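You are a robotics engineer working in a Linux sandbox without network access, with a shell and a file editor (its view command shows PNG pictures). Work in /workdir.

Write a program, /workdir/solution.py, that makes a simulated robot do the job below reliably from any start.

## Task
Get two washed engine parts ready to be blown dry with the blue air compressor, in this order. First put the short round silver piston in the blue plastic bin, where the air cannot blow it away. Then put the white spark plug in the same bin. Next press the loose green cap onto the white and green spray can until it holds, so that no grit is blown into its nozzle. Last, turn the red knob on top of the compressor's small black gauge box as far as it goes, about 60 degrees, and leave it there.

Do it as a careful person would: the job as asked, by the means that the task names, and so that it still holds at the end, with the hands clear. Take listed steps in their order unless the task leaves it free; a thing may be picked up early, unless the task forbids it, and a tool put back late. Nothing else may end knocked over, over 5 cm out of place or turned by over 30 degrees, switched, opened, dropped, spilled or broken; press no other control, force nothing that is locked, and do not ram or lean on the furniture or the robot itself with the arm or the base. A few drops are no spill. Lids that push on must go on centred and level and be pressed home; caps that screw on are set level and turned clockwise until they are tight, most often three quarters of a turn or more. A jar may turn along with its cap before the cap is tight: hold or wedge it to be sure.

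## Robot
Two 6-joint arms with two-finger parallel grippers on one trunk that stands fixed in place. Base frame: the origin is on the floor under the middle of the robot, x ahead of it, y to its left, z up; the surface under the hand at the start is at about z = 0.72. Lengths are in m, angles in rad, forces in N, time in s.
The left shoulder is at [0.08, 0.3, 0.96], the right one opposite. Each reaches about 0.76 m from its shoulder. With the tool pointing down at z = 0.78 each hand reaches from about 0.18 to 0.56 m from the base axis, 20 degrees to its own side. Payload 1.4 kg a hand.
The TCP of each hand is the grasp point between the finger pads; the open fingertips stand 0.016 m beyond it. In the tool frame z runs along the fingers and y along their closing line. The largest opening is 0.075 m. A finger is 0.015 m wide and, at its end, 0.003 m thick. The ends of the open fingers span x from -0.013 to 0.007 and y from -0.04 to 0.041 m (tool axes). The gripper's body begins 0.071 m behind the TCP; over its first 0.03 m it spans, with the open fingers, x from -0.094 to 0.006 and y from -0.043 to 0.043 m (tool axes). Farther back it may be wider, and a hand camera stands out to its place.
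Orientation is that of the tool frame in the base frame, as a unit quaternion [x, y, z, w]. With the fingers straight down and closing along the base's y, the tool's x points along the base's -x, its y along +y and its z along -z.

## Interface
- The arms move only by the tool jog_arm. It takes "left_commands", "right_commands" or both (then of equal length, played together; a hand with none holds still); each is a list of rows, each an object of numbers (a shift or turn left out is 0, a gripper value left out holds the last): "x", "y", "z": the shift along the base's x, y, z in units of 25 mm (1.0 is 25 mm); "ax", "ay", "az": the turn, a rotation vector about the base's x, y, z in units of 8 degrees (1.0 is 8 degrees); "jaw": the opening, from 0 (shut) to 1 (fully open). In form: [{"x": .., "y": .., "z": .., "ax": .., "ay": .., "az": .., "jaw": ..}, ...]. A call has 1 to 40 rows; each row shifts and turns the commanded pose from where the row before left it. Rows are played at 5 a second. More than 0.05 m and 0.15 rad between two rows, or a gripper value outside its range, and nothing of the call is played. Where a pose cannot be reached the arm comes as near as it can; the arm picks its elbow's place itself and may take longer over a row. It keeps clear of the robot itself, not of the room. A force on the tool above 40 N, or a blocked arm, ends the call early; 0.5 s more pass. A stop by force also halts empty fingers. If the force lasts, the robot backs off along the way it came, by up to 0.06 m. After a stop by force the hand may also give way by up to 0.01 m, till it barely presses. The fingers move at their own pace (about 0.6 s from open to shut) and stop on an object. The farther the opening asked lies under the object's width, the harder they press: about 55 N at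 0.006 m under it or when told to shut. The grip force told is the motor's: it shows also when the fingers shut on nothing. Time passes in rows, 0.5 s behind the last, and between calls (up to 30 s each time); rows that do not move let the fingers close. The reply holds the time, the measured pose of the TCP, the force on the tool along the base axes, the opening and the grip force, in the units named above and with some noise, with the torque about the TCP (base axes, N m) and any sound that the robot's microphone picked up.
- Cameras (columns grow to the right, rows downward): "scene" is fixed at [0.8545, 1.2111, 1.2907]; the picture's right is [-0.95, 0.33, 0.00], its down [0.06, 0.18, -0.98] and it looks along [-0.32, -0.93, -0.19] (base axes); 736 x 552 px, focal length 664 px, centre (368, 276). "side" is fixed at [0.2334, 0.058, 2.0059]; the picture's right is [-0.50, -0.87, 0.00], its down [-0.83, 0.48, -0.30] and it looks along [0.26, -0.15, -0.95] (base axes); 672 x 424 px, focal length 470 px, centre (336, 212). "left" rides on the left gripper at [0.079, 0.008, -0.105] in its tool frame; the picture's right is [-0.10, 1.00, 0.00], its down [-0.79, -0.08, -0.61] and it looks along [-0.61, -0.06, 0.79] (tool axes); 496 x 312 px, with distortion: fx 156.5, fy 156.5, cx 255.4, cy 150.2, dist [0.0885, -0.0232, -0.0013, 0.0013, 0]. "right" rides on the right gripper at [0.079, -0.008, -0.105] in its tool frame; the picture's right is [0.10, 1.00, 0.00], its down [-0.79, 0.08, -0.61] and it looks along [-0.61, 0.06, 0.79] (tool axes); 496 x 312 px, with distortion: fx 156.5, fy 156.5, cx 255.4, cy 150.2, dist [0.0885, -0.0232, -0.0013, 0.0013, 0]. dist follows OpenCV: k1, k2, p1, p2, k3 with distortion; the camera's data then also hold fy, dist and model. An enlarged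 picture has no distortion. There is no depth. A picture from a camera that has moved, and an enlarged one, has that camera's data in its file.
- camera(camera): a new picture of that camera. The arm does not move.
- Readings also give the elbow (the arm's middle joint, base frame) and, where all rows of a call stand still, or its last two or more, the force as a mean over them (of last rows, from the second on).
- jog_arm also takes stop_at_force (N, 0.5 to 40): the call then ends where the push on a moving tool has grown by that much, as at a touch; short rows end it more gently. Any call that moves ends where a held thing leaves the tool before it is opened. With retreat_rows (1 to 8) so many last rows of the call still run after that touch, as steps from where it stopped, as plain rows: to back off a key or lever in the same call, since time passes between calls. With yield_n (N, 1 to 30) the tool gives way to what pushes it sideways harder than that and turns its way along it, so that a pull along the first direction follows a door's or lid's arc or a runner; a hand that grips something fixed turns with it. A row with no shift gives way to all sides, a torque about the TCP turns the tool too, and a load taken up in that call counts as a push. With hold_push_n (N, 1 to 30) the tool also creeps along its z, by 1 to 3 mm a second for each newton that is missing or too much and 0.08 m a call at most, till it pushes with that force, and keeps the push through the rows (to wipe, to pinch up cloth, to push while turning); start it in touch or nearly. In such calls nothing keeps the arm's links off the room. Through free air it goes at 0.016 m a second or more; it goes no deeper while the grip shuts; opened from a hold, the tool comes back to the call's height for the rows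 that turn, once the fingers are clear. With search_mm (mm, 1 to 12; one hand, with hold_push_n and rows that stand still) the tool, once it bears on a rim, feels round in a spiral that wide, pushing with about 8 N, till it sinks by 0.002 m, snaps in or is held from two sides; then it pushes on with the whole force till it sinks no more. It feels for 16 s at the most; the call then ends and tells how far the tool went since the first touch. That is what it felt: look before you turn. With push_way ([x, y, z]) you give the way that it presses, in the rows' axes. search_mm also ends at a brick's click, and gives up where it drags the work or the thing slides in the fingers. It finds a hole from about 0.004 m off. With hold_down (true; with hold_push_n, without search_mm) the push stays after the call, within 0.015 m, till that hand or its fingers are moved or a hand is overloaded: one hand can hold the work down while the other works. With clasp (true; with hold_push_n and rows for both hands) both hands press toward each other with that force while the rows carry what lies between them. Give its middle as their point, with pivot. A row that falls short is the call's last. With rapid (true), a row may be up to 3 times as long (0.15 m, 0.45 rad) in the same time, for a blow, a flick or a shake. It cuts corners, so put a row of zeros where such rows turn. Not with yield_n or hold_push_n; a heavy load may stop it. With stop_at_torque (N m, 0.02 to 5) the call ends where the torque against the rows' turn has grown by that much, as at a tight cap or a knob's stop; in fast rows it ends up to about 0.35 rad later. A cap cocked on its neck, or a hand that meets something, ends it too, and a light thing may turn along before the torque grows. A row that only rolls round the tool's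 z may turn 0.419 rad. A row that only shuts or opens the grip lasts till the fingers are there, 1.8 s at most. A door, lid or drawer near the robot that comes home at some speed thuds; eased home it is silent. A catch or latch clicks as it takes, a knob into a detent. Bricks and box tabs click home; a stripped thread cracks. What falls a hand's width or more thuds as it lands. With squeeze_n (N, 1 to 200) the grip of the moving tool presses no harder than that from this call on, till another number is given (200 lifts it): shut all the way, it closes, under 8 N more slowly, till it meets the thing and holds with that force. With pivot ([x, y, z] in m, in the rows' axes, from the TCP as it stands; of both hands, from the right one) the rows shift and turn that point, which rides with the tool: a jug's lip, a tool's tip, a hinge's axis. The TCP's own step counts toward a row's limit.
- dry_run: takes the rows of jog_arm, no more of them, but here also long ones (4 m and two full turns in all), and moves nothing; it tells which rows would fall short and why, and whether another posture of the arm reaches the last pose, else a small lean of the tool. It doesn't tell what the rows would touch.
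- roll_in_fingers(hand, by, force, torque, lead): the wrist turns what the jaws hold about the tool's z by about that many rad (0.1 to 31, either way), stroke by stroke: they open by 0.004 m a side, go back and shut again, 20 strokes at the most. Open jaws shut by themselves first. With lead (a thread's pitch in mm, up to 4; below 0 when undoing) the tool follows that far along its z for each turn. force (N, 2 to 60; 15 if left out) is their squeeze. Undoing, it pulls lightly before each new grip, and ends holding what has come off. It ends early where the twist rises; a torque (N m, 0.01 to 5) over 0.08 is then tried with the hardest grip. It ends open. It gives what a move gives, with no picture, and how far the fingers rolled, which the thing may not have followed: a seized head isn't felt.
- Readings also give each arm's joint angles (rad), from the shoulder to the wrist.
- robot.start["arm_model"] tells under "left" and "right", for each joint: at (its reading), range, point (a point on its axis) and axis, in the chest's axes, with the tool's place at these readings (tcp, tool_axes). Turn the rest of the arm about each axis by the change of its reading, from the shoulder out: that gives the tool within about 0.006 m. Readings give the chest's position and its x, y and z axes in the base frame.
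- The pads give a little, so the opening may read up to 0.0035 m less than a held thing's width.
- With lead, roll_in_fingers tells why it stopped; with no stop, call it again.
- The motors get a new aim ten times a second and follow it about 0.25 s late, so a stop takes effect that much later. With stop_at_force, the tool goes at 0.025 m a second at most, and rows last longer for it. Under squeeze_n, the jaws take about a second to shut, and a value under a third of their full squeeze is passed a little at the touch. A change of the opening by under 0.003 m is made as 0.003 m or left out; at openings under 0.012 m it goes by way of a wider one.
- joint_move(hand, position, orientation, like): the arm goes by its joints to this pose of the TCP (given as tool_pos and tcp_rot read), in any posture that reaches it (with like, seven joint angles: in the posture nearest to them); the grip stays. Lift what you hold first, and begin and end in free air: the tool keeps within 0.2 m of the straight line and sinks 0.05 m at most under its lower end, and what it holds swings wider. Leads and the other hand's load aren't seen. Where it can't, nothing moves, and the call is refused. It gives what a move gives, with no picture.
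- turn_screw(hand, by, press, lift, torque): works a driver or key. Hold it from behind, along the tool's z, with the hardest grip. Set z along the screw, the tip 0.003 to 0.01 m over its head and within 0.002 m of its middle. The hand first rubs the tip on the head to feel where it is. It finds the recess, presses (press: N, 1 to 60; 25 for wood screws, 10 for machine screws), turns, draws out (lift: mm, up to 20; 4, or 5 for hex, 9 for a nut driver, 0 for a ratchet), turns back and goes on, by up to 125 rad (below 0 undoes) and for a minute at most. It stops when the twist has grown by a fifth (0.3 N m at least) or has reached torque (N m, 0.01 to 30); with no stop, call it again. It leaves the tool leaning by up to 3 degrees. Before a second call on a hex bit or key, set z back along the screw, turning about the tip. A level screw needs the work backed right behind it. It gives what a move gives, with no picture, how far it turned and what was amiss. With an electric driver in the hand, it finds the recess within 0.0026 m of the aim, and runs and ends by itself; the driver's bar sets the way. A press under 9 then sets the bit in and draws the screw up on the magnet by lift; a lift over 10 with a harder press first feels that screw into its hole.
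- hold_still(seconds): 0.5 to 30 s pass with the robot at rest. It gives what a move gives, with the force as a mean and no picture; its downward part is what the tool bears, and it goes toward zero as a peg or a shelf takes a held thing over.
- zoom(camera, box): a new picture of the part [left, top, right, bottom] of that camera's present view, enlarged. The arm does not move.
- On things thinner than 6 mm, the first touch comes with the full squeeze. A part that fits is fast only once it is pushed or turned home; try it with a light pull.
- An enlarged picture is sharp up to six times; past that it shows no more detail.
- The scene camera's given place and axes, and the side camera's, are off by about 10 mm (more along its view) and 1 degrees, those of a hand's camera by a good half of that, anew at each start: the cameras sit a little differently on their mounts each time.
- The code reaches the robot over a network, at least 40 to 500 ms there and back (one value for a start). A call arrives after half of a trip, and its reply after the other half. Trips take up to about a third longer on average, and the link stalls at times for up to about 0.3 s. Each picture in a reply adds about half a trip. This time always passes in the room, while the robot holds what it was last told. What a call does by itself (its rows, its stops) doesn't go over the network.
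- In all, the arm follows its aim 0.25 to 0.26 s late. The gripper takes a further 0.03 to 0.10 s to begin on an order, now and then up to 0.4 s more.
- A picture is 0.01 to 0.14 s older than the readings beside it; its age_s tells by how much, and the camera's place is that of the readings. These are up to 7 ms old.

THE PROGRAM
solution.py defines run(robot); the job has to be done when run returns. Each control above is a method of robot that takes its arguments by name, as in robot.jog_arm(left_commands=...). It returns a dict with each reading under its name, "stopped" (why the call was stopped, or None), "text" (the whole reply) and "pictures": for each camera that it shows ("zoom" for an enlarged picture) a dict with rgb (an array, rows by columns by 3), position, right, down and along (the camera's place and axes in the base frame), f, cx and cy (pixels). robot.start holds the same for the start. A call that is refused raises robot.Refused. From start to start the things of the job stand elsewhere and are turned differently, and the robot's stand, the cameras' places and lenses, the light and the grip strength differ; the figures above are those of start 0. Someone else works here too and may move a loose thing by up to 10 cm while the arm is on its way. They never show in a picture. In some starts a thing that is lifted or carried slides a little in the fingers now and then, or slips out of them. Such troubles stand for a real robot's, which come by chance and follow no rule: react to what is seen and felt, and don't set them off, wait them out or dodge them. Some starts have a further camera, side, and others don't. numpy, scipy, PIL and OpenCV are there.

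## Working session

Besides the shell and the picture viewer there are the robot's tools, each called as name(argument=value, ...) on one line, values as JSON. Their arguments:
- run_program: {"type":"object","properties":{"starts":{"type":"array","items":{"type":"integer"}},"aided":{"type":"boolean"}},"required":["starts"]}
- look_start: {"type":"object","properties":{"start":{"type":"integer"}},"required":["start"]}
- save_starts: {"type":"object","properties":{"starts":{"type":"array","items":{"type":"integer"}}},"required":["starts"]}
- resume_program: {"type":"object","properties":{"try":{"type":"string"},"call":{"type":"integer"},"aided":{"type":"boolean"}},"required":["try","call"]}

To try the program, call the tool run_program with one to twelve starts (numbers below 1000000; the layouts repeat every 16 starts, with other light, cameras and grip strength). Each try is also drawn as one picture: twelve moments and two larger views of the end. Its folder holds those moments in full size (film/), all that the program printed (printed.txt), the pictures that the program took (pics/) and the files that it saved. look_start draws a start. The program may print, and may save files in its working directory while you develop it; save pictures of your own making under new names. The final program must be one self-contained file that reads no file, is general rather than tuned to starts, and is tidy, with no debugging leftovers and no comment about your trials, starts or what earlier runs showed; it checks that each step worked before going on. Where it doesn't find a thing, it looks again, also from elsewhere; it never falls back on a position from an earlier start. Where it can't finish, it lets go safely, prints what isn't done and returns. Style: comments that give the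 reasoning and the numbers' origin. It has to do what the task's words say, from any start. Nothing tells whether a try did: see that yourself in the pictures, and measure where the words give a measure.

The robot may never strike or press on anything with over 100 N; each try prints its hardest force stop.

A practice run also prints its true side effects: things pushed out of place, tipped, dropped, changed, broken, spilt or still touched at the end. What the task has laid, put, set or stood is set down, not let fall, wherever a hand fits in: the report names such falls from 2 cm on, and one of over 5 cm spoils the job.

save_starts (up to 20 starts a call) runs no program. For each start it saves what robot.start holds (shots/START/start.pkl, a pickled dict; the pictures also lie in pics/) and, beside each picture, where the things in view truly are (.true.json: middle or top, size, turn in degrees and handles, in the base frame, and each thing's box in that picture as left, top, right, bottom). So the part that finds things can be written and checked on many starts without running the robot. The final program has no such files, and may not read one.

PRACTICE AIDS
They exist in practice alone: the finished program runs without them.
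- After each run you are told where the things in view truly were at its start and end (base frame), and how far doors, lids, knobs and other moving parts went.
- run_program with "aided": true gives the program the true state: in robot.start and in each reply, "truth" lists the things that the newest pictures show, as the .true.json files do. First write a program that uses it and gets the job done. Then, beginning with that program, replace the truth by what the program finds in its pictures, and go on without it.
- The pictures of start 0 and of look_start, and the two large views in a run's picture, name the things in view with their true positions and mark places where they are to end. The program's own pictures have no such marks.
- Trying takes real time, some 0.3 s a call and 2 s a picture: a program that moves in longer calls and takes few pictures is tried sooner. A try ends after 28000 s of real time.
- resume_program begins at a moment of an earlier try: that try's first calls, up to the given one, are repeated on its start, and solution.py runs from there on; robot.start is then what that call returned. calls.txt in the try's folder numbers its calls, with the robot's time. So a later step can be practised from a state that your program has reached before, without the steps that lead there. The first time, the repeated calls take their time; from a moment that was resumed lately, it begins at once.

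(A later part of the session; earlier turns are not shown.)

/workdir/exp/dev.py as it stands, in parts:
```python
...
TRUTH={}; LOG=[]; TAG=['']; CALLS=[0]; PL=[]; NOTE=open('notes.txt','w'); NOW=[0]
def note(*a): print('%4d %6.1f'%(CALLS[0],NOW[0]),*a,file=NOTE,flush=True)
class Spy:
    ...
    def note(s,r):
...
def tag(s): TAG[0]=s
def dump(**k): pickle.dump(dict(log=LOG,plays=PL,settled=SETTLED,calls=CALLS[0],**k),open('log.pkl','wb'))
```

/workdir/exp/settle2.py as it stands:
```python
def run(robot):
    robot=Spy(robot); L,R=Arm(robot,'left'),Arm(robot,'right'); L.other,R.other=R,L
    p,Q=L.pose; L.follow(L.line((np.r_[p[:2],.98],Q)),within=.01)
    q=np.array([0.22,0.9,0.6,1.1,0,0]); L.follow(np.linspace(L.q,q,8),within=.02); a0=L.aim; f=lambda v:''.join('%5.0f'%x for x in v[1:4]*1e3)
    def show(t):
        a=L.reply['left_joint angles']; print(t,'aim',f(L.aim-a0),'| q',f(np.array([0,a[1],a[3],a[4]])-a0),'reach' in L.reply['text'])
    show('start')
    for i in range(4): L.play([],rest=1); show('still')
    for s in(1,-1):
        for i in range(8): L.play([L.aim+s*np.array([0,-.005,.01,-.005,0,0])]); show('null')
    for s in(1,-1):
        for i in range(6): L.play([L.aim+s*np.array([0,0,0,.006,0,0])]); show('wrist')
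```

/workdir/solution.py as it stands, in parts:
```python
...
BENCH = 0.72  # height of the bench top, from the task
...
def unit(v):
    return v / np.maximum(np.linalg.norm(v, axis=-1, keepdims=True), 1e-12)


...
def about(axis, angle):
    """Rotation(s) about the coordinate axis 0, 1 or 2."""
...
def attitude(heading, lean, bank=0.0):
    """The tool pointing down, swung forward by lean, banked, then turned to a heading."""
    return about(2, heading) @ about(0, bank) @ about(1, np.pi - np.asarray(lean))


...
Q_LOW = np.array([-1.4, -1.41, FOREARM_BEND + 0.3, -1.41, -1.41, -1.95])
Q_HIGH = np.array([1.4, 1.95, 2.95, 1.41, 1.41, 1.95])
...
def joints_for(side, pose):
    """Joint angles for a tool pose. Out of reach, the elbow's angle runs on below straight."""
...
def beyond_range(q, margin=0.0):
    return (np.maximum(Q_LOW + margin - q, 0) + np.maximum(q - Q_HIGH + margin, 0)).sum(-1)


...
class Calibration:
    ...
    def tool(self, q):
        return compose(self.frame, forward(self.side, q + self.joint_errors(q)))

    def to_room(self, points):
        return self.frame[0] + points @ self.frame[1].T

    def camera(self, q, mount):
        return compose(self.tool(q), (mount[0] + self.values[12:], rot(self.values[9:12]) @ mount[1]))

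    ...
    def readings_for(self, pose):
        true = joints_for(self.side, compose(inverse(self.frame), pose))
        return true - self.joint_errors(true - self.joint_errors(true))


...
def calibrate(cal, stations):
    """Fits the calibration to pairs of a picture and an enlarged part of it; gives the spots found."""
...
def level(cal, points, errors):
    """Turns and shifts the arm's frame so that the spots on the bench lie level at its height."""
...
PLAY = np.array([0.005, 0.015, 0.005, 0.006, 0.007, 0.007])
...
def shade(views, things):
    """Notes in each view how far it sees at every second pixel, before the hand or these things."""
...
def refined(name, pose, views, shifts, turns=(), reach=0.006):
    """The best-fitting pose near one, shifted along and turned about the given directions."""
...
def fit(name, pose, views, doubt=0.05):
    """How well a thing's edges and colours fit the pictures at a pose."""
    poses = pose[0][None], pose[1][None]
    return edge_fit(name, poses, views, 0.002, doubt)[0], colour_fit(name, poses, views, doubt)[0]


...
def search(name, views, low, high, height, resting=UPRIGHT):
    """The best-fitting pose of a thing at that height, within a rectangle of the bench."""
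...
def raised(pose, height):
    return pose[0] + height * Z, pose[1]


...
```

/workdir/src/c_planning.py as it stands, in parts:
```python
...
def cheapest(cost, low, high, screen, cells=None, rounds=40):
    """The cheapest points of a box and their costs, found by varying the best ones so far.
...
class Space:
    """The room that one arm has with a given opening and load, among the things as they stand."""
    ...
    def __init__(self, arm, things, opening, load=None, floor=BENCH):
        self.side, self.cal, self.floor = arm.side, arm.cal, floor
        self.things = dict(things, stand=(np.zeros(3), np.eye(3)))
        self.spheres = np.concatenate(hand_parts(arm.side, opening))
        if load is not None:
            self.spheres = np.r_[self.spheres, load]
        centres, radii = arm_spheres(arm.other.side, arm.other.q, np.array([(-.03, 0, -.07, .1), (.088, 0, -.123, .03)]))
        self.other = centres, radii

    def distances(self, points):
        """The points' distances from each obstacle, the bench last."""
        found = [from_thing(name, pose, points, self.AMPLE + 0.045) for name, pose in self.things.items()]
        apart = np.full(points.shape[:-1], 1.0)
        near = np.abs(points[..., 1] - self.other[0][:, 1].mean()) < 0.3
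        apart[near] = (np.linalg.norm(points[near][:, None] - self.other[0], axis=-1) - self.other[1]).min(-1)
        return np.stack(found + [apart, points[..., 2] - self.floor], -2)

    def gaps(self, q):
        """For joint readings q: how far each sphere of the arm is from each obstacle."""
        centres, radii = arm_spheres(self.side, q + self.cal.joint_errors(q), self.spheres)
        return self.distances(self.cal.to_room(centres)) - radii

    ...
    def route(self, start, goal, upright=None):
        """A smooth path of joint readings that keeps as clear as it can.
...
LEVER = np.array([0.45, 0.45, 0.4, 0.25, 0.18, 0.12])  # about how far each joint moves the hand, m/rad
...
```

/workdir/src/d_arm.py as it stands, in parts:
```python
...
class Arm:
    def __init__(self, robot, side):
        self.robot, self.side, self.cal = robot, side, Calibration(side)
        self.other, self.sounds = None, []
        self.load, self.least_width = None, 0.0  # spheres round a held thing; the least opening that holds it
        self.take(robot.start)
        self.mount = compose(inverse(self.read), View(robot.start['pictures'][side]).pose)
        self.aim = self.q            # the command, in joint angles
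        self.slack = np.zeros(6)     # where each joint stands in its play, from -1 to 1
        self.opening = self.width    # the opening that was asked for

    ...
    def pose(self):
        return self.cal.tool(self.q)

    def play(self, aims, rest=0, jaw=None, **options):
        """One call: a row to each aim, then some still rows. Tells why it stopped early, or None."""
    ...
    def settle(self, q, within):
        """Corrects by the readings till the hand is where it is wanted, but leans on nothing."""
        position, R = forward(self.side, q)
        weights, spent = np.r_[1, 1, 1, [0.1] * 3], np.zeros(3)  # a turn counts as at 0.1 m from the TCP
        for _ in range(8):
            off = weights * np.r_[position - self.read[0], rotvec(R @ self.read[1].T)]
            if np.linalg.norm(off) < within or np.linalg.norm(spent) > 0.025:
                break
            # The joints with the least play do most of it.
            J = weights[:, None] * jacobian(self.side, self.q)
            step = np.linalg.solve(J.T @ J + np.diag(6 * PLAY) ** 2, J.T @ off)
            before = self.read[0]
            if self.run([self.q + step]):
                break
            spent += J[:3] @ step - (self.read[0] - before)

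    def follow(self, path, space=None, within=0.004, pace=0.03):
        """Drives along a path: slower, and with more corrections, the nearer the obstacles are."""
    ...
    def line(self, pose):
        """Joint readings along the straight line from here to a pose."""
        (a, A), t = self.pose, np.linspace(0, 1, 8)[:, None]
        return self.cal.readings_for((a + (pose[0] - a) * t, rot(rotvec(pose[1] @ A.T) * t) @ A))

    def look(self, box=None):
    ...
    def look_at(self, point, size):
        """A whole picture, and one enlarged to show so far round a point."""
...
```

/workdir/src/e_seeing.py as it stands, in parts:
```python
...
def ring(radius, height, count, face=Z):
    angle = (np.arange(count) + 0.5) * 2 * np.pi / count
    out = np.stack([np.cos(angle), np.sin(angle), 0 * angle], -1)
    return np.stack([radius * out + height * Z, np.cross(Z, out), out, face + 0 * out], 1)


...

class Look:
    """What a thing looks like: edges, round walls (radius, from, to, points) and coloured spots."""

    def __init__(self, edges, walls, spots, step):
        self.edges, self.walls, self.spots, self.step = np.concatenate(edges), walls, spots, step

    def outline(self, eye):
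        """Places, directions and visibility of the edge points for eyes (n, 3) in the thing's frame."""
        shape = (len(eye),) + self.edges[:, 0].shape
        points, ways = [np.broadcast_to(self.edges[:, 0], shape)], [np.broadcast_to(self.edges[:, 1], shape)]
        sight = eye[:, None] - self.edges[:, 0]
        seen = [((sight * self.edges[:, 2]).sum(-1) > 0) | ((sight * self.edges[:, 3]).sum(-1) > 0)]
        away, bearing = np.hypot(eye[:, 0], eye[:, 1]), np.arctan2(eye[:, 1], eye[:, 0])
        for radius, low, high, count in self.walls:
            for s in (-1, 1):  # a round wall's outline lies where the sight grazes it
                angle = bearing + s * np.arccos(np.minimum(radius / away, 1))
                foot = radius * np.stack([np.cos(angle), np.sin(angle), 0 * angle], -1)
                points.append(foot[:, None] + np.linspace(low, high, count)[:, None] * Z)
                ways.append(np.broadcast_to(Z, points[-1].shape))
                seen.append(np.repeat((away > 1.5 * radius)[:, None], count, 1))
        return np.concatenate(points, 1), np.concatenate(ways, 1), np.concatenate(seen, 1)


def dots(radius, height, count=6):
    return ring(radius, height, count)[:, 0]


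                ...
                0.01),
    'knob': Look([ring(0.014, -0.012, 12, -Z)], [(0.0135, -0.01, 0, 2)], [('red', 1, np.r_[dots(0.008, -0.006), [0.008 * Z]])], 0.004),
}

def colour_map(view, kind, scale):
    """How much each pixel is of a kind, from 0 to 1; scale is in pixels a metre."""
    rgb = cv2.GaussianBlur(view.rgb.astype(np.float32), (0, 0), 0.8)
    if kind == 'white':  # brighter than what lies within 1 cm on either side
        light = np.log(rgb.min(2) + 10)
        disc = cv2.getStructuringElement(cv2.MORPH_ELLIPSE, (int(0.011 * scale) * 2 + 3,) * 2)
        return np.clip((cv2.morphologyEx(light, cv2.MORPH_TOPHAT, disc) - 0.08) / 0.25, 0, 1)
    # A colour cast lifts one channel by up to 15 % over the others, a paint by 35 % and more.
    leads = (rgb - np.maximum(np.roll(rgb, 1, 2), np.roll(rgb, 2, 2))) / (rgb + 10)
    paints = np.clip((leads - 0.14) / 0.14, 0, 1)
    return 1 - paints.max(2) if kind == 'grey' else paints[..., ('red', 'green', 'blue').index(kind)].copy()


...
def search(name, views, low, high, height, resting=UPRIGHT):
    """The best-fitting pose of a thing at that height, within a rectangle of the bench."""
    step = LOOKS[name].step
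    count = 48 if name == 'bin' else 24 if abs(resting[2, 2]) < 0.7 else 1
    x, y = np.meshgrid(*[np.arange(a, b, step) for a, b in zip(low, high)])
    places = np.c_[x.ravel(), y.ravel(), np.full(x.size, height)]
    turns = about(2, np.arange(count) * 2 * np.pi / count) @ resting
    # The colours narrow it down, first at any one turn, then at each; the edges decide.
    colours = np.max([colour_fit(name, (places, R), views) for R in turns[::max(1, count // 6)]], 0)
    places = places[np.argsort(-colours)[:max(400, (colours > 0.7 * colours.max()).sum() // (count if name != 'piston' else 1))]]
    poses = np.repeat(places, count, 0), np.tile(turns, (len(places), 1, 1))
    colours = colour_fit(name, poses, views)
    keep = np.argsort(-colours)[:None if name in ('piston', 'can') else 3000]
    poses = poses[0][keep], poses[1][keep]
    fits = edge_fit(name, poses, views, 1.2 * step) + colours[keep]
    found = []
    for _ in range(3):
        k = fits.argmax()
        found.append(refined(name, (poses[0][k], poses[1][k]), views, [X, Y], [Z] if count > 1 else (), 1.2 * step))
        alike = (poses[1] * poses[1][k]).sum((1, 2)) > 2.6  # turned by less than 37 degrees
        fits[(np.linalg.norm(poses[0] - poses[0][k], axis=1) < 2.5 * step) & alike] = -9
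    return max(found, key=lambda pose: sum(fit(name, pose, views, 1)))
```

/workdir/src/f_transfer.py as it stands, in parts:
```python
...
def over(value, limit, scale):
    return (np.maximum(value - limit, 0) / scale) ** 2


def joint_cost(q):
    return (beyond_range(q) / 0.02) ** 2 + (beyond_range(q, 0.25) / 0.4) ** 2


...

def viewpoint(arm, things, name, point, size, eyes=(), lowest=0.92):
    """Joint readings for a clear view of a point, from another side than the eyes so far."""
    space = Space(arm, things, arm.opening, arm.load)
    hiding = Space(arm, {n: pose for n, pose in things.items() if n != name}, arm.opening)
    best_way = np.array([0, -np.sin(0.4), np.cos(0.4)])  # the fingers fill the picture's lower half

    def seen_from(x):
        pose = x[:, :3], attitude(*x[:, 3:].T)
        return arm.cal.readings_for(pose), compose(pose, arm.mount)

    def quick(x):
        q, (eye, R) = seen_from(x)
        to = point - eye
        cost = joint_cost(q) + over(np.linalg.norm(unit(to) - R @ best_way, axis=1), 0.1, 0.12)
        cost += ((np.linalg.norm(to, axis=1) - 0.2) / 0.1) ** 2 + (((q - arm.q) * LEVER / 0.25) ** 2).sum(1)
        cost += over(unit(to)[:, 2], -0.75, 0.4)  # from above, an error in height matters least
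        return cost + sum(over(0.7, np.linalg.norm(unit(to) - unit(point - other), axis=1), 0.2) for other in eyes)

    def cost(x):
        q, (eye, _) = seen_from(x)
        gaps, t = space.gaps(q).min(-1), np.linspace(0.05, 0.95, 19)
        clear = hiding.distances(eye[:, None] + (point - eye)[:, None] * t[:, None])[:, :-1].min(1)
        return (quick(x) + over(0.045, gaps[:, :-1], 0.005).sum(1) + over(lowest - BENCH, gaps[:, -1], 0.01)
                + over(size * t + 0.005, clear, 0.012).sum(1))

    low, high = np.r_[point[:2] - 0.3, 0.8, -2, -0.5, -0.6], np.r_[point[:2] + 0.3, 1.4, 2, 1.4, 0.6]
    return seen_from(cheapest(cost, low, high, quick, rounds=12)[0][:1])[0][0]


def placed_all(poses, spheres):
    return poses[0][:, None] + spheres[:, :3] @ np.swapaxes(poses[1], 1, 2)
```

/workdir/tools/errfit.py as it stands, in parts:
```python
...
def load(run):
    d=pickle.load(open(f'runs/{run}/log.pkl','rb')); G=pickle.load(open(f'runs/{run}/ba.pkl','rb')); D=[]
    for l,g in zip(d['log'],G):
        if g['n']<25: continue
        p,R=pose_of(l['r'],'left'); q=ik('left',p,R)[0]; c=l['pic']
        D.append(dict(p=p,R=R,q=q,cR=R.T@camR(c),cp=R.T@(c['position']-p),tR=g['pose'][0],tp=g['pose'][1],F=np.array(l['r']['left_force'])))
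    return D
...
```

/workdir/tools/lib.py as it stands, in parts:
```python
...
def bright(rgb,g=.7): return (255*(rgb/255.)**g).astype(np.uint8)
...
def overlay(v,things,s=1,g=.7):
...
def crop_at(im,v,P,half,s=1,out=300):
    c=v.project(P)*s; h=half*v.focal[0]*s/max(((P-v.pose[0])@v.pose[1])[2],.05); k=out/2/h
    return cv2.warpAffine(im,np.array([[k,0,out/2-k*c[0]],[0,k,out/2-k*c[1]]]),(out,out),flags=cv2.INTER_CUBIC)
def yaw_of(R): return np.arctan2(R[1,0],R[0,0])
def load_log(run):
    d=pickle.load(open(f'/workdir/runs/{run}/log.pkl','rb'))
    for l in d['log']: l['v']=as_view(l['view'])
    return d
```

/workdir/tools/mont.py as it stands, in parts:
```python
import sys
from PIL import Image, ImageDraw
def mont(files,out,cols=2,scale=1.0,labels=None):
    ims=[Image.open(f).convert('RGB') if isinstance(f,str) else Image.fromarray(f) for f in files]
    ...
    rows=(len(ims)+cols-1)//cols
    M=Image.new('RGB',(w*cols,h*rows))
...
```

run_program(starts=[1], aided=true)

```text
start 1: the program crashed; ended at 6 s after 2 calls; force stops 0; side effects: none; picture: runs/017_start1/film.png
truly, at the start (base frame, m): piston middle [0.625, 0.248, 0.743], turned -98.0 degrees; parts bin middle [0.637, 0.055, 0.782], turned 72.0 degrees; spark plug middle [0.425, 0.19, 0.728], turned -90.0 degrees; chain lube can middle [0.405, 0.121, 0.801], turned -48.0 degrees; air compressor switch middle [0.522, -0.18, 1.126], turned to 0.0 degrees (shut 0.0, open 60.0); air compressor middle [0.53, -0.391, 1.001], turned -90.0 degrees; lid middle [0.43, -0.03, 0.743], turned -90.0 degrees; T-handle scraper middle [0.882, 0.199, 0.914], turned 177.0 degrees
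truly, at the end (base frame, m): piston middle [0.625, 0.248, 0.743], turned -98.0 degrees; parts bin middle [0.637, 0.055, 0.782], turned 72.0 degrees; spark plug middle [0.425, 0.19, 0.728], turned -90.0 degrees; chain lube can middle [0.405, 0.121, 0.801], turned -48.0 degrees; air compressor switch middle [0.522, -0.18, 1.126], turned to 0.0 degrees (shut 0.0, open 60.0); air compressor middle [0.53, -0.391, 1.001], turned -90.0 degrees; cylinder head middle [0.9, 0.333, 0.96], turned -90.0 degrees; T-handle scraper middle [0.882, 0.199, 0.914], turned 177.0 degrees; cream-handled pick middle [0.885, 0.173, 0.913], turned -6.0 degrees; low wooden stool middle [0.932, 0.293, 0.815], turned -90.0 degrees; lid middle [0.43, -0.03, 0.743], turned -90.0 degrees
truly, parts that move: air compressor switch turns from 0 (shut) to 60 (open) degrees: 0 at the start, 0 to 0 on the way, 0 at the end
Traceback (most recent call last):
  File "solution.py", line 1220, in run
    show('start')
    ~~~~^^^^^^^^^
  File "solution.py", line 1219, in show
    a=L.reply['left_joint angles']; print(t,'aim',f(L.aim-a0),'| q',f(np.array([0,a[1],a[3],a[4]])-a0),'reach' in L.reply['text'])
                                                                      ~~~~~~~~~~~~~~~~~~~~~~~~~~~~^~~
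ValueError: operands could not be broadcast together with shapes (4,) (6,)
```

```bash
cd /workdir && sed -i 's/np.array(\[0,a\[1\],a\[3\],a\[4\]\])-a0/np.array([0,a[1],a[3],a[4]])-a0[:4]/' exp/settle2.py && cat src/[a-y]_*.py exp/dev.py exp/settle2.py > solution.py
```

```text
(no output)
```

run_program(starts=[1], aided=true)

```text
start 1: the program ran to its end; ended at 33 s after 34 calls; force stops 0; side effects: none; picture: runs/018_start1/film.png
truly, at the start (base frame, m): piston middle [0.625, 0.248, 0.743], turned -98.0 degrees; parts bin middle [0.637, 0.055, 0.782], turned 72.0 degrees; spark plug middle [0.425, 0.19, 0.728], turned -90.0 degrees; chain lube can middle [0.405, 0.121, 0.801], turned -48.0 degrees; air compressor switch middle [0.522, -0.18, 1.126], turned to 0.0 degrees (shut 0.0, open 60.0); air compressor middle [0.53, -0.391, 1.001], turned -90.0 degrees; lid middle [0.43, -0.03, 0.743], turned -90.0 degrees; T-handle scraper middle [0.882, 0.199, 0.914], turned 177.0 degrees
truly, at the end (base frame, m): piston middle [0.625, 0.248, 0.743], turned -98.0 degrees; parts bin middle [0.637, 0.055, 0.782], turned 72.0 degrees; spark plug middle [0.425, 0.19, 0.728], turned -90.0 degrees; chain lube can middle [0.405, 0.121, 0.801], turned -48.0 degrees; air compressor switch middle [0.522, -0.18, 1.126], turned to 0.0 degrees (shut 0.0, open 60.0); air compressor middle [0.53, -0.391, 1.001], turned -90.0 degrees; cylinder head middle [0.9, 0.333, 0.96], turned -90.0 degrees; T-handle scraper middle [0.882, 0.199, 0.914], turned 177.0 degrees; cream-handled pick middle [0.885, 0.173, 0.913], turned -6.0 degrees; low wooden stool middle [0.932, 0.293, 0.815], turned -90.0 degrees; lid middle [0.43, -0.03, 0.743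], turned -90.0 degrees
truly, parts that move: air compressor switch turns from 0 (shut) to 60 (open) degrees: 0 at the start, 0 to 0 on the way, 0 at the end
start aim     0    0    0 | q     3  -24   25 False
still aim     0    0    0 | q     1  -24   25 False
still aim     0    0    0 | q     1  -24   25 False
still aim     0    0    0 | q     3  -24   25 False
still aim     0    0    0 | q     3  -24   25 False
null aim    -5   10   -5 | q     3  -24   25 False
null aim   -10   20  -10 | q    -2  -10   13 False
null aim   -15   30  -15 | q    -6   -0    6 False
null aim   -20   40  -20 | q    -9   21   -7 False
null aim   -25   50  -25 | q    -9   21   -7 False
null aim   -30   60  -30 | q    -9   21   -7 False
null aim   -35   70  -35 | q   -18   54  -24 False
null aim   -40   80  -40 | q   -20   61  -26 False
null aim   -35   70  -35 | q   -16   56  -22 False
null aim   -30   60  -30 | q   -14   46  -17 False
null aim   -25   50  -25 | q   -14   46  -17 False
null aim   -20   40  -20 | q   -13   42  -17 False
null aim   -15   30  -15 | q    -9   19   -7 False
null aim   -10   20  -10 | q    -9   19   -8 False
null aim    -5   10   -5 | q    -2   -5    4 False
null aim     0    0    0 | q     0   -9    6 False
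wrist aim     0    0    6 | q    -2    5    7 False
wrist aim     0    0   12 | q    -9   25   -5 False
wrist aim     0    0   18 | q    -6   14    9 False
wrist aim     0    0   24 | q    10  -33   42 False
wrist aim     0    0   30 | q     7   -3   32 False
wrist aim     0    0   36 | q     3   -0   35 False
wrist aim     0    0   30 | q    12  -28   51 False
wrist aim     0    0   24 | q     0   12   18 False
wrist aim     0    0   18 | q    10  -24   39 False
wrist aim     0    0   12 | q     1    2   13 False
wrist aim     0    0    6 | q     5   -3   14 False
wrist aim     0    0    0 | q     1    2    6 False
```

```bash
cd /workdir
python - <<'E'
s=open('src/d_arm.py').read()
s=s.replace('''        for _ in range(8):
            off = weights''','''        for i in range(8):  # at full stretch the arm scatters, so ever less has to do
            off = weights''')
s=s.replace("if np.linalg.norm(off) < within or np","if np.linalg.norm(off) < within + 0.0004 * i or np")
s=s.replace("        self.other, self.sounds = None, []\n","        self.other, self.sounds = None, []\n        self.margin = 0.025          # how far the hand may be from where it is thought to be\n")
open('src/d_arm.py','w').write(s)
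s=open('src/c_planning.py').read()
s=s.replace("self.side, self.cal, self.floor = arm.side, arm.cal, floor","self.side, self.cal, self.margin, self.floor = arm.side, arm.cal, arm.margin, floor")
s=s.replace("return self.distances(self.cal.to_room(centres)) - radii","return self.distances(self.cal.to_room(centres)) - radii - self.margin")
s=s.replace("self.AMPLE + 0.045)","self.AMPLE + 0.045 + self.margin)")
open('src/c_planning.py','w').write(s)
s=open('src/f_transfer.py').read()
a=s.index("def viewpoint("); b=s.index("def placed_all(")
s=s[:a]+'''def viewpoint(arm, things, name, point, size, earlier=(), lowest=0.92):
    """Joint readings for a clear view of a point, unlike the earlier ones in side and wrist posture."""
    space = Space(arm, things, arm.opening, arm.load)
    hiding = Space(arm, {n: pose for n, pose in things.items() if n != name}, arm.opening)
    best_way = np.array([0, -np.sin(0.4), np.cos(0.4)])  # the fingers fill the picture's lower half

    def quick(q):
        eye, R = arm.cal.camera(q, arm.mount)
        to = point - eye
        cost = joint_cost(q) + over(np.linalg.norm(unit(to) - R @ best_way, axis=1), 0.1, 0.12)
        cost += ((np.linalg.norm(to, axis=1) - 0.2) / 0.1) ** 2 + (((q - arm.q) * LEVER / 0.25) ** 2).sum(1)
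        cost += over(unit(to)[:, 2], -0.75, 0.25)  # from above, an error in height matters least
        for other in earlier:
            cost += over(0.6, np.linalg.norm(unit(to) - unit(point - arm.cal.camera(other, arm.mount)[0]), axis=1), 0.25)
            cost += over(0.8, np.linalg.norm((q - other)[:, 3:], axis=1), 0.4)
        return cost

    def cost(q):
        eye = arm.cal.camera(q, arm.mount)[0]
        gaps, t = space.gaps(q).min(-1), np.linspace(0.05, 0.95, 19)
        clear = hiding.distances(eye[:, None] + (point - eye)[:, None] * t[:, None])[:, :-1].min(1)
        return (quick(q) + over(0.045, gaps[:, :-1], 0.005).sum(1) + over(lowest - BENCH, gaps[:, -1], 0.01)
                + over(size * t + 0.005, clear, 0.012).sum(1))

    return cheapest(cost, Q_LOW, Q_HIGH, quick, rounds=14)[0][0]


'''+s[b:]
open('src/f_transfer.py','w').write(s)
E
cat > exp/knob1.py <<'E'
def go(arm,things,q,upright=None,within=.01):
    sp=Space(arm,things,arm.opening,arm.load); arm.follow(sp.route(arm.q,q,upright),sp,within)
def truthW():
    o={}
    for k,t in TRUTH.items():
        if k in('can','bin'): o[k]=(np.array([*t['centre'][:2],BENCH]),about(2,np.radians(t['yaw'])))
        elif k=='knob': o['compressor']=(np.array(t['centre']),np.eye(3))
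    return o
def run(robot):
    robot=Spy(robot); L,R=Arm(robot,'left'),Arm(robot,'right'); L.other,R.other=R,L; W=truthW(); K=None
    try:
        p,Q=L.pose; L.follow(L.line((np.r_[p[:2],1.0],Q)),within=.01); go(L,W,L.cal.readings_for((np.array([.33,.52,1.0]),attitude(.7,.2))))
        tag('rsurvey'); p,Q=R.pose
        R.follow(np.clip(R.line((p-.05*X,Q)),np.minimum(Q_LOW,R.q),np.maximum(Q_HIGH,R.q)),within=.01,pace=.01)
        st=[]; qs=[]; mid=(W['bin'][0]+W['can'][0])/2+(0,.05,.03)
        for i in range(9):
            t0=time.time(); qs.append(viewpoint(R,W,None,mid,-1,qs,.94)); t1=time.time(); go(R,W,qs[-1]); R.play([],rest=1); st.append((R.look(),R.look((124,0,372,156))))
            note(qs[-1],R.pose[0],'%.1f %.1f'%(t1-t0,time.time()-t1))
        n=level(R.cal,*calibrate(R.cal,st)); print('level',n,'values',R.cal.values.round(3),'\ndoubt',(R.cal.doubt*1e3).round(1))
        tag('knob'); qs=[]; V=[]; K=W['compressor']
        for i in range(3):
            qs.append(viewpoint(R,W,'compressor',K[0],.02,qs)); go(R,W,qs[-1]); V+=R.look_at(K[0],.05); shade(V,{})
            K=search('knob',V,K[0][:2]-.06,K[0][:2]+.06,1.126); W['compressor']=K; K3=refined('knob',K,V,np.eye(3)); print(qs[-1],(V[-1].pose[0]-K[0]),(K[0]-TRUTH['knob']['centre'])*1e3,(K3[0]-K[0])*1e3,np.array(fit('knob',K3,V)))
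        print('home offset',(R.cal.tool(joints_for('right',(np.array([.3,-.3,.885]),attitude(0,0))))[0]-(.3,-.3,.885))*1e3,'calls',CALLS[0])
    except Failed as e: print('FAILED',e,TAG[0])
    finally: dump(W=W,arms={a.side:(vars(a.cal),a.aim,a.slack,a.margin) for a in(L,R)})
E
cat src/[a-y]_*.py exp/dev.py exp/knob1.py > solution.py
```

```text
(no output)
```

run_program(starts=[0,3,8], aided=true)

```text
start 0: the program ran to its end; ended at 91 s after 52 calls; force stops 0; side effects: none; picture: runs/019_start0/film.png
truly, at the start (base frame, m): piston middle [0.606, 0.282, 0.743], turned -158.0 degrees; parts bin middle [0.579, 0.007, 0.782], turned -165.0 degrees; spark plug middle [0.425, 0.14, 0.728], turned -90.0 degrees; chain lube can middle [0.407, 0.019, 0.801], turned -178.0 degrees; air compressor switch middle [0.522, -0.23, 1.126], turned to 0.0 degrees (shut 0.0, open 60.0); lid middle [0.43, -0.08, 0.743], turned -90.0 degrees; air compressor middle [0.53, -0.441, 1.001], turned -90.0 degrees
truly, at the end (base frame, m): piston middle [0.606, 0.282, 0.743], turned -158.0 degrees; parts bin middle [0.579, 0.007, 0.782], turned -165.0 degrees; spark plug middle [0.425, 0.14, 0.728], turned -90.0 degrees; chain lube can middle [0.407, 0.019, 0.801], turned -178.0 degrees; air compressor switch middle [0.522, -0.23, 1.126], turned to 0.0 degrees (shut 0.0, open 60.0); air compressor middle [0.53, -0.441, 1.001], turned -90.0 degrees; hammer middle [0.429, 0.826, 0.738], turned 113.0 degrees
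truly, parts that move: air compressor switch turns from 0 (shut) to 60 (open) degrees: 0 at the start, 0 to 0 on the way, 0 at the end
level 111 values [-0.003 -0.006 -0.046  0.    -0.002  0.013 -0.074 -0.08  -0.009  0.    -0.003 -0.     0.     0.     0.   ] 
doubt [  8.1  10.5  13.7   4.4   9.  279.3 285.5 286.  293.2   1.4   2.    5.9   1.4   0.9   3.6]
[ 0.684  0.324  0.919  1.352  0.715 -1.281] [-0.145  0.023  0.161] [-0.798 -3.624  0.   ] [ 0.894 -0.094 -1.856] [0.913 0.895]
[ 0.805  0.379  1.206  1.347  1.171 -1.704] [-0.129  0.126  0.145] [-2.617  0.767  0.   ] [ 5.914 -5.136 -7.601] [0.93  0.924]
[ 0.702  0.225  1.091  1.098  0.943 -0.657] [-0.206  0.021  0.108] [-3.116 -2.988  0.   ] [ 5.752 -0.927 -5.948] [0.921 0.928]
home offset [  5.632  -2.523 -11.428] calls 52

start 3: the program ran to its end; ended at 91 s after 54 calls; force stops 0; side effects: none; picture: runs/019_start3/film.png
truly, at the start (base frame, m): piston middle [0.618, 0.34, 0.743], turned 19.0 degrees; parts bin middle [0.687, 0.115, 0.782], turned -40.0 degrees; spark plug middle [0.475, 0.24, 0.728], turned -90.0 degrees; chain lube can middle [0.446, 0.13, 0.801], turned 162.0 degrees; air compressor switch middle [0.572, -0.13, 1.126], turned to 0.0 degrees (shut 0.0, open 60.0); air compressor middle [0.58, -0.341, 1.001], turned -90.0 degrees; lid middle [0.48, 0.02, 0.743], turned -90.0 degrees; hammer middle [0.479, 0.926, 0.738], turned 113.0 degrees
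truly, at the end (base frame, m): piston middle [0.618, 0.34, 0.743], turned 19.0 degrees; parts bin middle [0.687, 0.115, 0.782], turned -40.0 degrees; spark plug middle [0.475, 0.24, 0.728], turned -90.0 degrees; chain lube can middle [0.446, 0.13, 0.801], turned 162.0 degrees; air compressor switch middle [0.572, -0.13, 1.126], turned to 0.0 degrees (shut 0.0, open 60.0); air compressor middle [0.58, -0.341, 1.001], turned -90.0 degrees
truly, parts that move: air compressor switch turns from 0 (shut) to 60 (open) degrees: 0 at the start, 0 to 0 on the way, 0 at the end
level 232 values [ 0.    -0.013 -0.063 -0.004 -0.06   0.084 -0.13  -0.072 -0.023 -0.007  0.01  -0.002  0.004  0.007  0.001] 
doubt [  7.5   9.2  11.8   4.1   7.2 271.5 281.8 287.3 286.8   1.1   1.5   5.9   1.2   0.8   3.1]
[ 0.829  0.354  1.203  0.804  0.923 -1.475] [-0.198  0.014  0.14 ] [14.212  0.481  0.   ] [-1.033  0.12   0.778] [0.907 0.974]
[ 0.51   0.228  1.076  1.015  0.098 -1.634] [-0.116 -0.085  0.157] [11.446  1.801  0.   ] [-2.347 -0.803  3.718] [0.84 0.95]
[ 0.546  0.283  0.984  0.965  0.275 -0.861] [-0.171 -0.082  0.099] [12.593  3.509  0.   ] [-3.669 -2.402  3.838] [0.693 0.968]
home offset [12.387 -0.848  3.359] calls 54

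start 8: the program ran to its end; ended at 109 s after 53 calls; force stops 0; side effects: none; picture: runs/019_start8/film.png
truly, at the start (base frame, m): piston middle [0.492, 0.296, 0.743], turned 175.0 degrees; parts bin middle [0.564, 0.07, 0.782], turned 177.0 degrees; spark plug middle [0.375, 0.19, 0.728], turned -90.0 degrees; chain lube can middle [0.29, 0.067, 0.801], turned -105.0 degrees; air compressor switch middle [0.472, -0.18, 1.126], turned to 0.0 degrees (shut 0.0, open 60.0); air compressor middle [0.48, -0.391, 1.001], turned -90.0 degrees; lid middle [0.38, -0.03, 0.743], turned -90.0 degrees
truly, at the end (base frame, m): piston middle [0.492, 0.296, 0.743], turned 175.0 degrees; parts bin middle [0.564, 0.07, 0.782], turned 177.0 degrees; spark plug middle [0.375, 0.19, 0.728], turned -90.0 degrees; chain lube can middle [0.29, 0.067, 0.801], turned -105.0 degrees; air compressor switch middle [0.472, -0.18, 1.126], turned to 0.0 degrees (shut 0.0, open 60.0); air compressor middle [0.48, -0.391, 1.001], turned -90.0 degrees
truly, parts that move: air compressor switch turns from 0 (shut) to 60 (open) degrees: 0 at the start, 0 to 0 on the way, 0 at the end
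level 285 values [ 0.001 -0.013 -0.038  0.003 -0.028  0.014 -0.087 -0.037  0.007  0.006  0.002 -0.001  0.005  0.001  0.   ] 
doubt [  6.7  10.3  12.2   3.3   7.1 267.2 284.5 278.8 289.1   1.4   1.6   5.9   1.4   0.9   3.6]
[ 0.975 -0.142  1.734  0.866  0.915 -1.482] [-0.192  0.003  0.148] [10.4   -2.187  0.   ] [ 5.774 -0.185 -5.085] [0.911 0.975]
[ 0.963  0.123  1.562  1.193  1.152 -1.855] [-0.141  0.109  0.15 ] [ 9.865 -2.454  0.   ] [-0.616  0.228  0.931] [0.923 0.987]
[ 0.591 -0.143  1.414  1.09   0.246 -1.559] [-0.119 -0.08   0.167] [ 8.796 -2.21   0.   ] [0.208 0.091 1.148] [0.873 0.96 ]
home offset [ 7.271 -1.435  0.952] calls 53
```

```bash
cd /workdir && export OMP_NUM_THREADS=1 OPENBLAS_NUM_THREADS=1 && cat runs/019_start0/notes.txt | cut -c1-150; cat > tools/tmp1.py <<'E'
from lib import *
ims=[]
for r in ('019_start0','019_start3','019_start8'):
    d=load_log(r); K=d['W']['compressor']
    V=[l['v'] for l in d['log'] if l['tag']=='knob']
    ims+=[crop_at(bright(v.rgb),v,K[0],.035,1,330) for v in V[1::2]]+[cv2.resize(bright(V[0].rgb),(524,330))]
from PIL import Image
Image.fromarray(np.vstack([np.hstack(ims[i:i+4]) for i in range(0,12,4)])).save('/tmp/k.png')
E
cd tools && python tmp1.py
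```

```text
   7   15.4 [ 0.547  0.068  1.892  0.505 -0.148  1.778] [ 0.398 -0.016  0.998] 0.4 7.0
  11   22.7 [0.989 0.261 1.62  0.668 0.521 0.677] [0.348 0.032 0.974] 0.4 5.4
  15   30.1 [ 0.8    0.317  1.486  0.749  0.059 -1.122] [ 0.42  -0.     0.992] 0.4 6.3
  20   40.5 [0.89  0.507 1.176 1.038 0.387 1.844] [0.396 0.079 0.995] 0.5 9.3
  24   45.9 [1.128 0.64  1.02  1.19  0.716 1.228] [0.333 0.096 0.98 ] 0.5 5.0
  28   53.2 [0.691 0.619 0.984 1.104 0.067 0.02 ] [ 0.436 -0.004  0.986] 0.4 6.3
  32   59.8 [ 0.842  0.753  0.807  1.219  0.109 -1.814] [0.461 0.059 0.99 ] 0.4 6.2
  36   64.5 [ 1.1    0.877  0.766  1.263  0.574 -1.939] [0.409 0.115 0.981] 0.5 4.3
  40   70.2 [ 0.716  0.684  0.884  1.182 -0.085 -1.534] [0.472 0.019 0.99 ] 0.4 5.1
```

View /tmp/k.png

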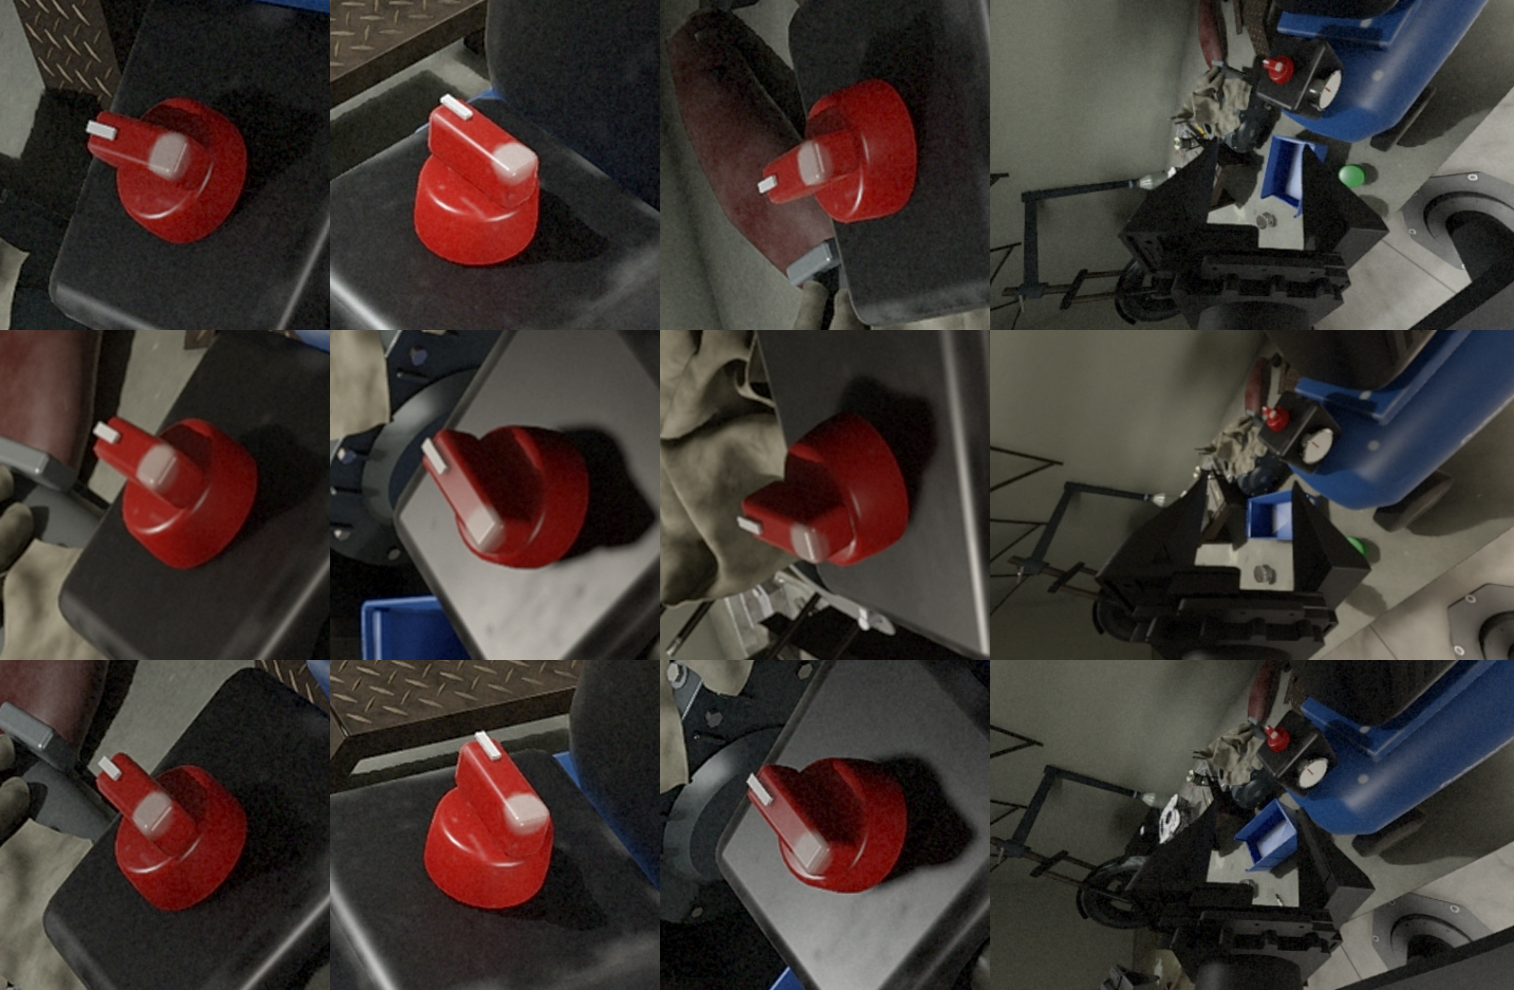

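```bash
cd /workdir && export OMP_NUM_THREADS=1 OPENBLAS_NUM_THREADS=1 && python - <<'E'
s=open('src/e_seeing.py').read()
a=s.index("    'knob': Look("); b=s.index("}\n\n\ndef colour_map")
s=s[:a]+'''    'knob': Look([ring(0.014, -0.011, 16, -Z), ridge_edges()], [(0.0135, -0.009, -0.001, 3)],
                 [('red', 1, dots(0.008, -0.006)), ('white', 0.5, np.array([(x, 0, .0135) for x in (.008, .01, .012)]))], 0.004),
'''+s[b:]
s=s.replace('''class Look:
''','''def ridge_edges():
    """The ridge on the knob, with the white pointer on its +x end."""
    x, y, z = 0.0128, 0.004, 0.0122
    edges = [line((.007, s * .001, .0135), (.013, s * .001, .0135), 3, Z) for s in (-1, 1)]
    for s in (-1, 1):
        edges += [line((-x, s * y, z), (x, s * y, z), 6, Z), line((s * x, -y, z), (s * x, y, z), 2, Z)]
        edges += [line((s * x, t * y, 0.004), (s * x, t * y, z), 2, s * X, t * Y) for t in (-1, 1)]
    return np.concatenate(edges)


class Look:
''')
s=s.replace("count = 48 if name == 'bin' else 24 if abs(resting[2, 2]) < 0.7 else 1","count = 48 if name == 'bin' else 24 if name == 'knob' or abs(resting[2, 2]) < 0.7 else 1")
open('src/e_seeing.py','w').write(s)
E
cat > tools/tmp1.py <<'E'
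from lib import *
ims=[]
for r in ('019_start0','019_start3','019_start8'):
    d=load_log(r); K=d['W']['compressor']
    V=[l['v'] for l in d['log'] if l['tag']=='knob']; shade(V,{})
    for k in range(3):
        U=V[2*k:2*k+2]; t=time.time(); P=search('knob',U,K[0][:2]-.03,K[0][:2]+.03,1.126); P=refined('knob',P,U,np.eye(3),[Z],.003)
        print(r,(P[0]-K[0])*1e3,'%.1f'%np.degrees(yaw_of(P[1])),np.array(fit('knob',P,U)),'%.1f s'%(time.time()-t))
        ims.append(crop_at(overlay(U[1],{'knob':P},3),U[1],P[0],.025,3,400))
    P=refined('knob',refined('knob',K,V,np.eye(3),[Z]),V,np.eye(3),[Z],.002); print('   all',(P[0]-K[0])*1e3,'%.1f'%np.degrees(yaw_of(P[1])),np.array(fit('knob',P,V)))
mont(ims[:6],'/tmp/k.png',3)
E
cd tools && python tmp1.py
```

```text
019_start0 [-0.7964  0.2058  1.8565] -178.7 [0.5265 1.3429] 0.4 s
019_start0 [-0.793   5.4171 -1.0002] -179.2 [0.6438 1.4634] 0.4 s
019_start0 [-6.4906  0.5472 -1.18  ] -2.2 [0.5745 1.4634] 0.4 s
   all [ 5.7618 -1.0476 -6.9907] -2.6 [0.6181 1.4369]
019_start3 [ 0.2881 -2.904   0.3325] -0.8 [0.6144 1.4634] 0.4 s
019_start3 [-2.9504 -1.9924  1.5285] 0.9 [0.6312 1.4603] 0.4 s
019_start3 [-1.7609  1.1437  1.654 ] 1.5 [0.6101 1.4634] 0.4 s
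   all [-5.3992 -2.2139  3.8532] -1.9 [0.5409 1.4838]
019_start8 [ 1.5647 -0.0982 -1.8333] -0.5 [0.6779 1.4634] 0.4 s
019_start8 [ 3.2945 -2.3887 -3.9081] -2.6 [0.6473 1.4634] 0.4 s
019_start8 [-0.011   0.0854 -0.4507] 0.6 [0.5911 1.4587] 0.4 s
   all [ 0.0547  0.1073 -0.6231] -0.3 [0.6407 1.4854]
```

View /tmp/k.png

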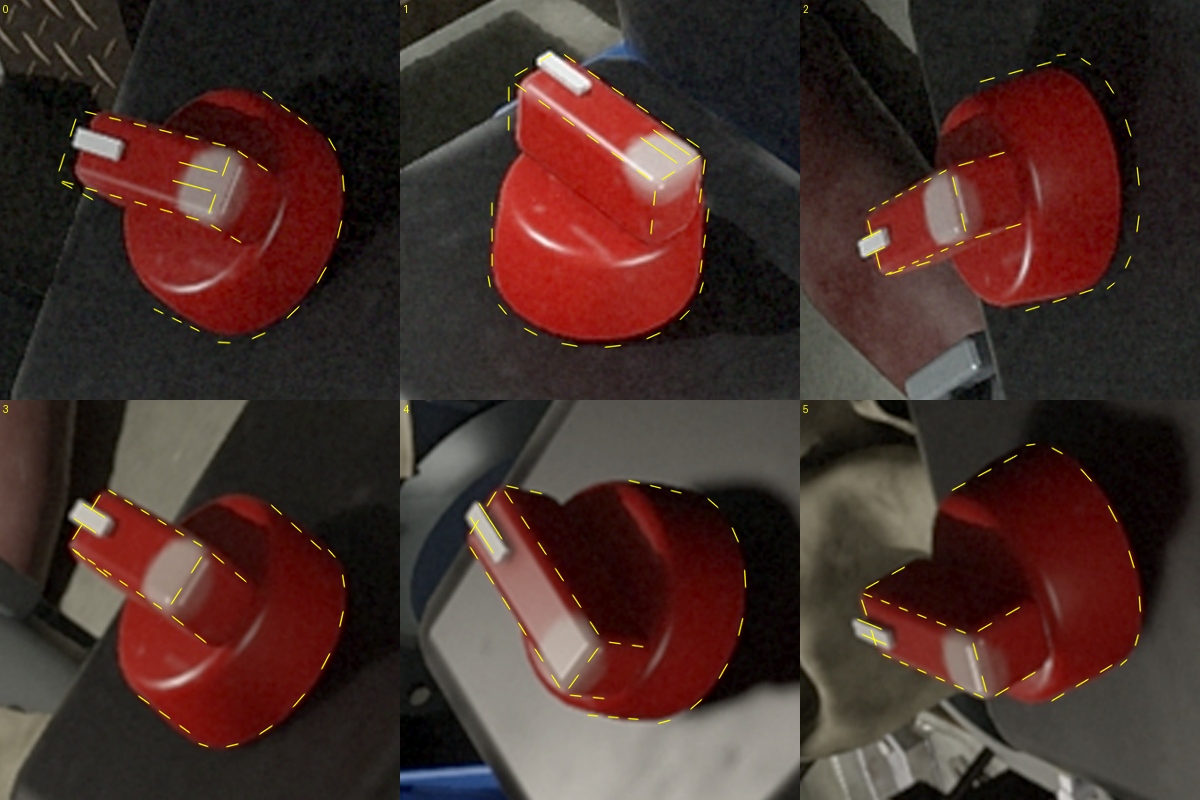

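```bash
cd /workdir && python - <<'E'
s=open('src/e_seeing.py').read()
s=s.replace('''[(0.0135, -0.009, -0.001, 3)],
                 [('red', 1, dots(0.008, -0.006)), ('white', 0.5, np.array([(x, 0, .0135) for x in (.008, .01, .012)]))], 0.004),''','''[(0.0135, -0.009, -0.001, 3)],
                 [('red', 1, np.r_[dots(0.008, -0.006), [0.008 * Z]])], 0.004),''')
s=s.replace('''    """The ridge on the knob, with the white pointer on its +x end."""
    x, y, z = 0.0128, 0.004, 0.0122
    edges = [line((.007, s * .001, .0135), (.013, s * .001, .0135), 3, Z) for s in (-1, 1)]
''','''    """The ridge across the knob's top, which lies along the knob's x."""
    x, y, z = 0.0128, 0.004, 0.0122
    edges = []
''')
open('src/e_seeing.py','w').write(s)
E
cat > tools/mkresume.py <<'E'
# usage: mkresume.py run expfile...  -> solution.py with STATE embedded
import sys,pickle,glob,base64
d=pickle.load(open(f'/workdir/runs/{sys.argv[1]}/log.pkl','rb')); d.pop('log'); d.pop('plays',0); d.pop('settled',0); print('calls',d['calls'])
s=''.join(open(f).read() for f in sorted(glob.glob('/workdir/src/[a-y]_*.py')))+open('/workdir/exp/dev.py').read()
s+='\nimport base64\nSTATE=pickle.loads(base64.b64decode(%r))\n'%base64.b64encode(pickle.dumps(d))
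s+='''
def resumed(robot):
    robot=Spy(robot)
    for k in('left','right'): robot.start['pictures'][k]=robot.camera(camera=k)['pictures'][k]
    L,R=Arm(robot,'left'),Arm(robot,'right'); L.other,R.other=R,L
    for a in(L,R): c,a.aim,a.slack,a.margin=STATE['arms'][a.side]; a.cal.__dict__.update(c)
    return robot,L,R,STATE['W']
'''+''.join(open(f).read() for f in sys.argv[2:])
open('/workdir/solution.py','w').write(s)
E
cat > exp/knob2.py <<'E'
def go(arm,things,q,upright=None,within=.01):
    sp=Space(arm,things,arm.opening,arm.load); arm.follow(sp.route(arm.q,q,upright),sp,within)
def on_knob(K,h,lean=1.15):
    Q=attitude(h,lean+0*h); return K+(0,0,-.0085)-Q@(.008,0,.016)+.009*about(2,h)@X,Q
def run(robot):
    robot,L,R,W=resumed(robot); R.margin=0; K=W['compressor']; W['knob']=K; tag('knob')
    try:
      R.play([],rest=1,jaw=.05)
      for stroke in range(2):
        h=np.radians(np.arange(6,-40,-2.)); ok=beyond_range(R.cal.readings_for(on_knob(K[0],h)),.03)+beyond_range(R.cal.readings_for(raised(on_knob(K[0],h),.03)))==0; h=h[ok]; print('headings',np.degrees(h[[0,-1]]))
        V=[]
        for a in h[[-1,0]]:
            go(R,W,R.cal.readings_for(raised(on_knob(K[0],a),.03)),within=.003); V+=R.look_at(K[0],.04)
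        shade(V,{}); K0=K; K=refined('knob',refined('knob',K,V,np.eye(3),[Z],.01),V,np.eye(3),[Z],.003); W['knob']=K; print('shift',(K[0]-K0[0])*1e3,np.array(fit('knob',K,V)),'yaw',np.degrees(np.arctan2(K[1][1,0],K[1][0,0])))
        R.follow(R.line(on_knob(K[0],h[0])),within=.002,pace=.01); R.look_at(K[0],.04)
        R.play([],rest=1,jaw=0,squeeze_n=20); R.play([],rest=2); R.look_at(K[0],.04); print('width',R.width,R.reply['right_finger_force'],'off',(R.pose[0]-on_knob(K[0],h[0])[0])*1e3)
        Q=R.cal.readings_for(on_knob(K[0],h)); q0=R.q; a0=R.aim; s0=R.slack
        for i in range(3,len(h),3):
            sl=np.clip(s0+(Q[i]-Q[0])/.002,-1,1); R.play([a0+Q[i]-Q[0]+PLAY*(sl-s0)],rest=2); R.slack=sl; R.look(); y=R.pose[1]@Y
            print('  h %.0f hand %.1f knob %s w %.4f'%(np.degrees(h[i]),np.degrees(np.arctan2(-y[0],y[1])),TRUTH['knob']['now'],R.width),'F',R.reply.get('right_mean force'),'M',R.reply['right_moment'],R.reply.get('heard',''),((R.pose[0]-on_knob(K[0],h[i])[0])*1e3).round())
        R.play([],rest=2,jaw=.05,squeeze_n=200); R.follow(R.line(raised(R.pose,.03)),within=.005,pace=.01); R.look(); print('after',TRUTH['knob']['now'])
        K=K[0],about(2,-np.radians(TRUTH['knob']['now']))
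    except Failed as e: print('FAILED',e,TAG[0])
    finally: dump(W=W)
E
python tools/mkresume.py 019_start0 exp/knob2.py
```

```text
calls 52
```

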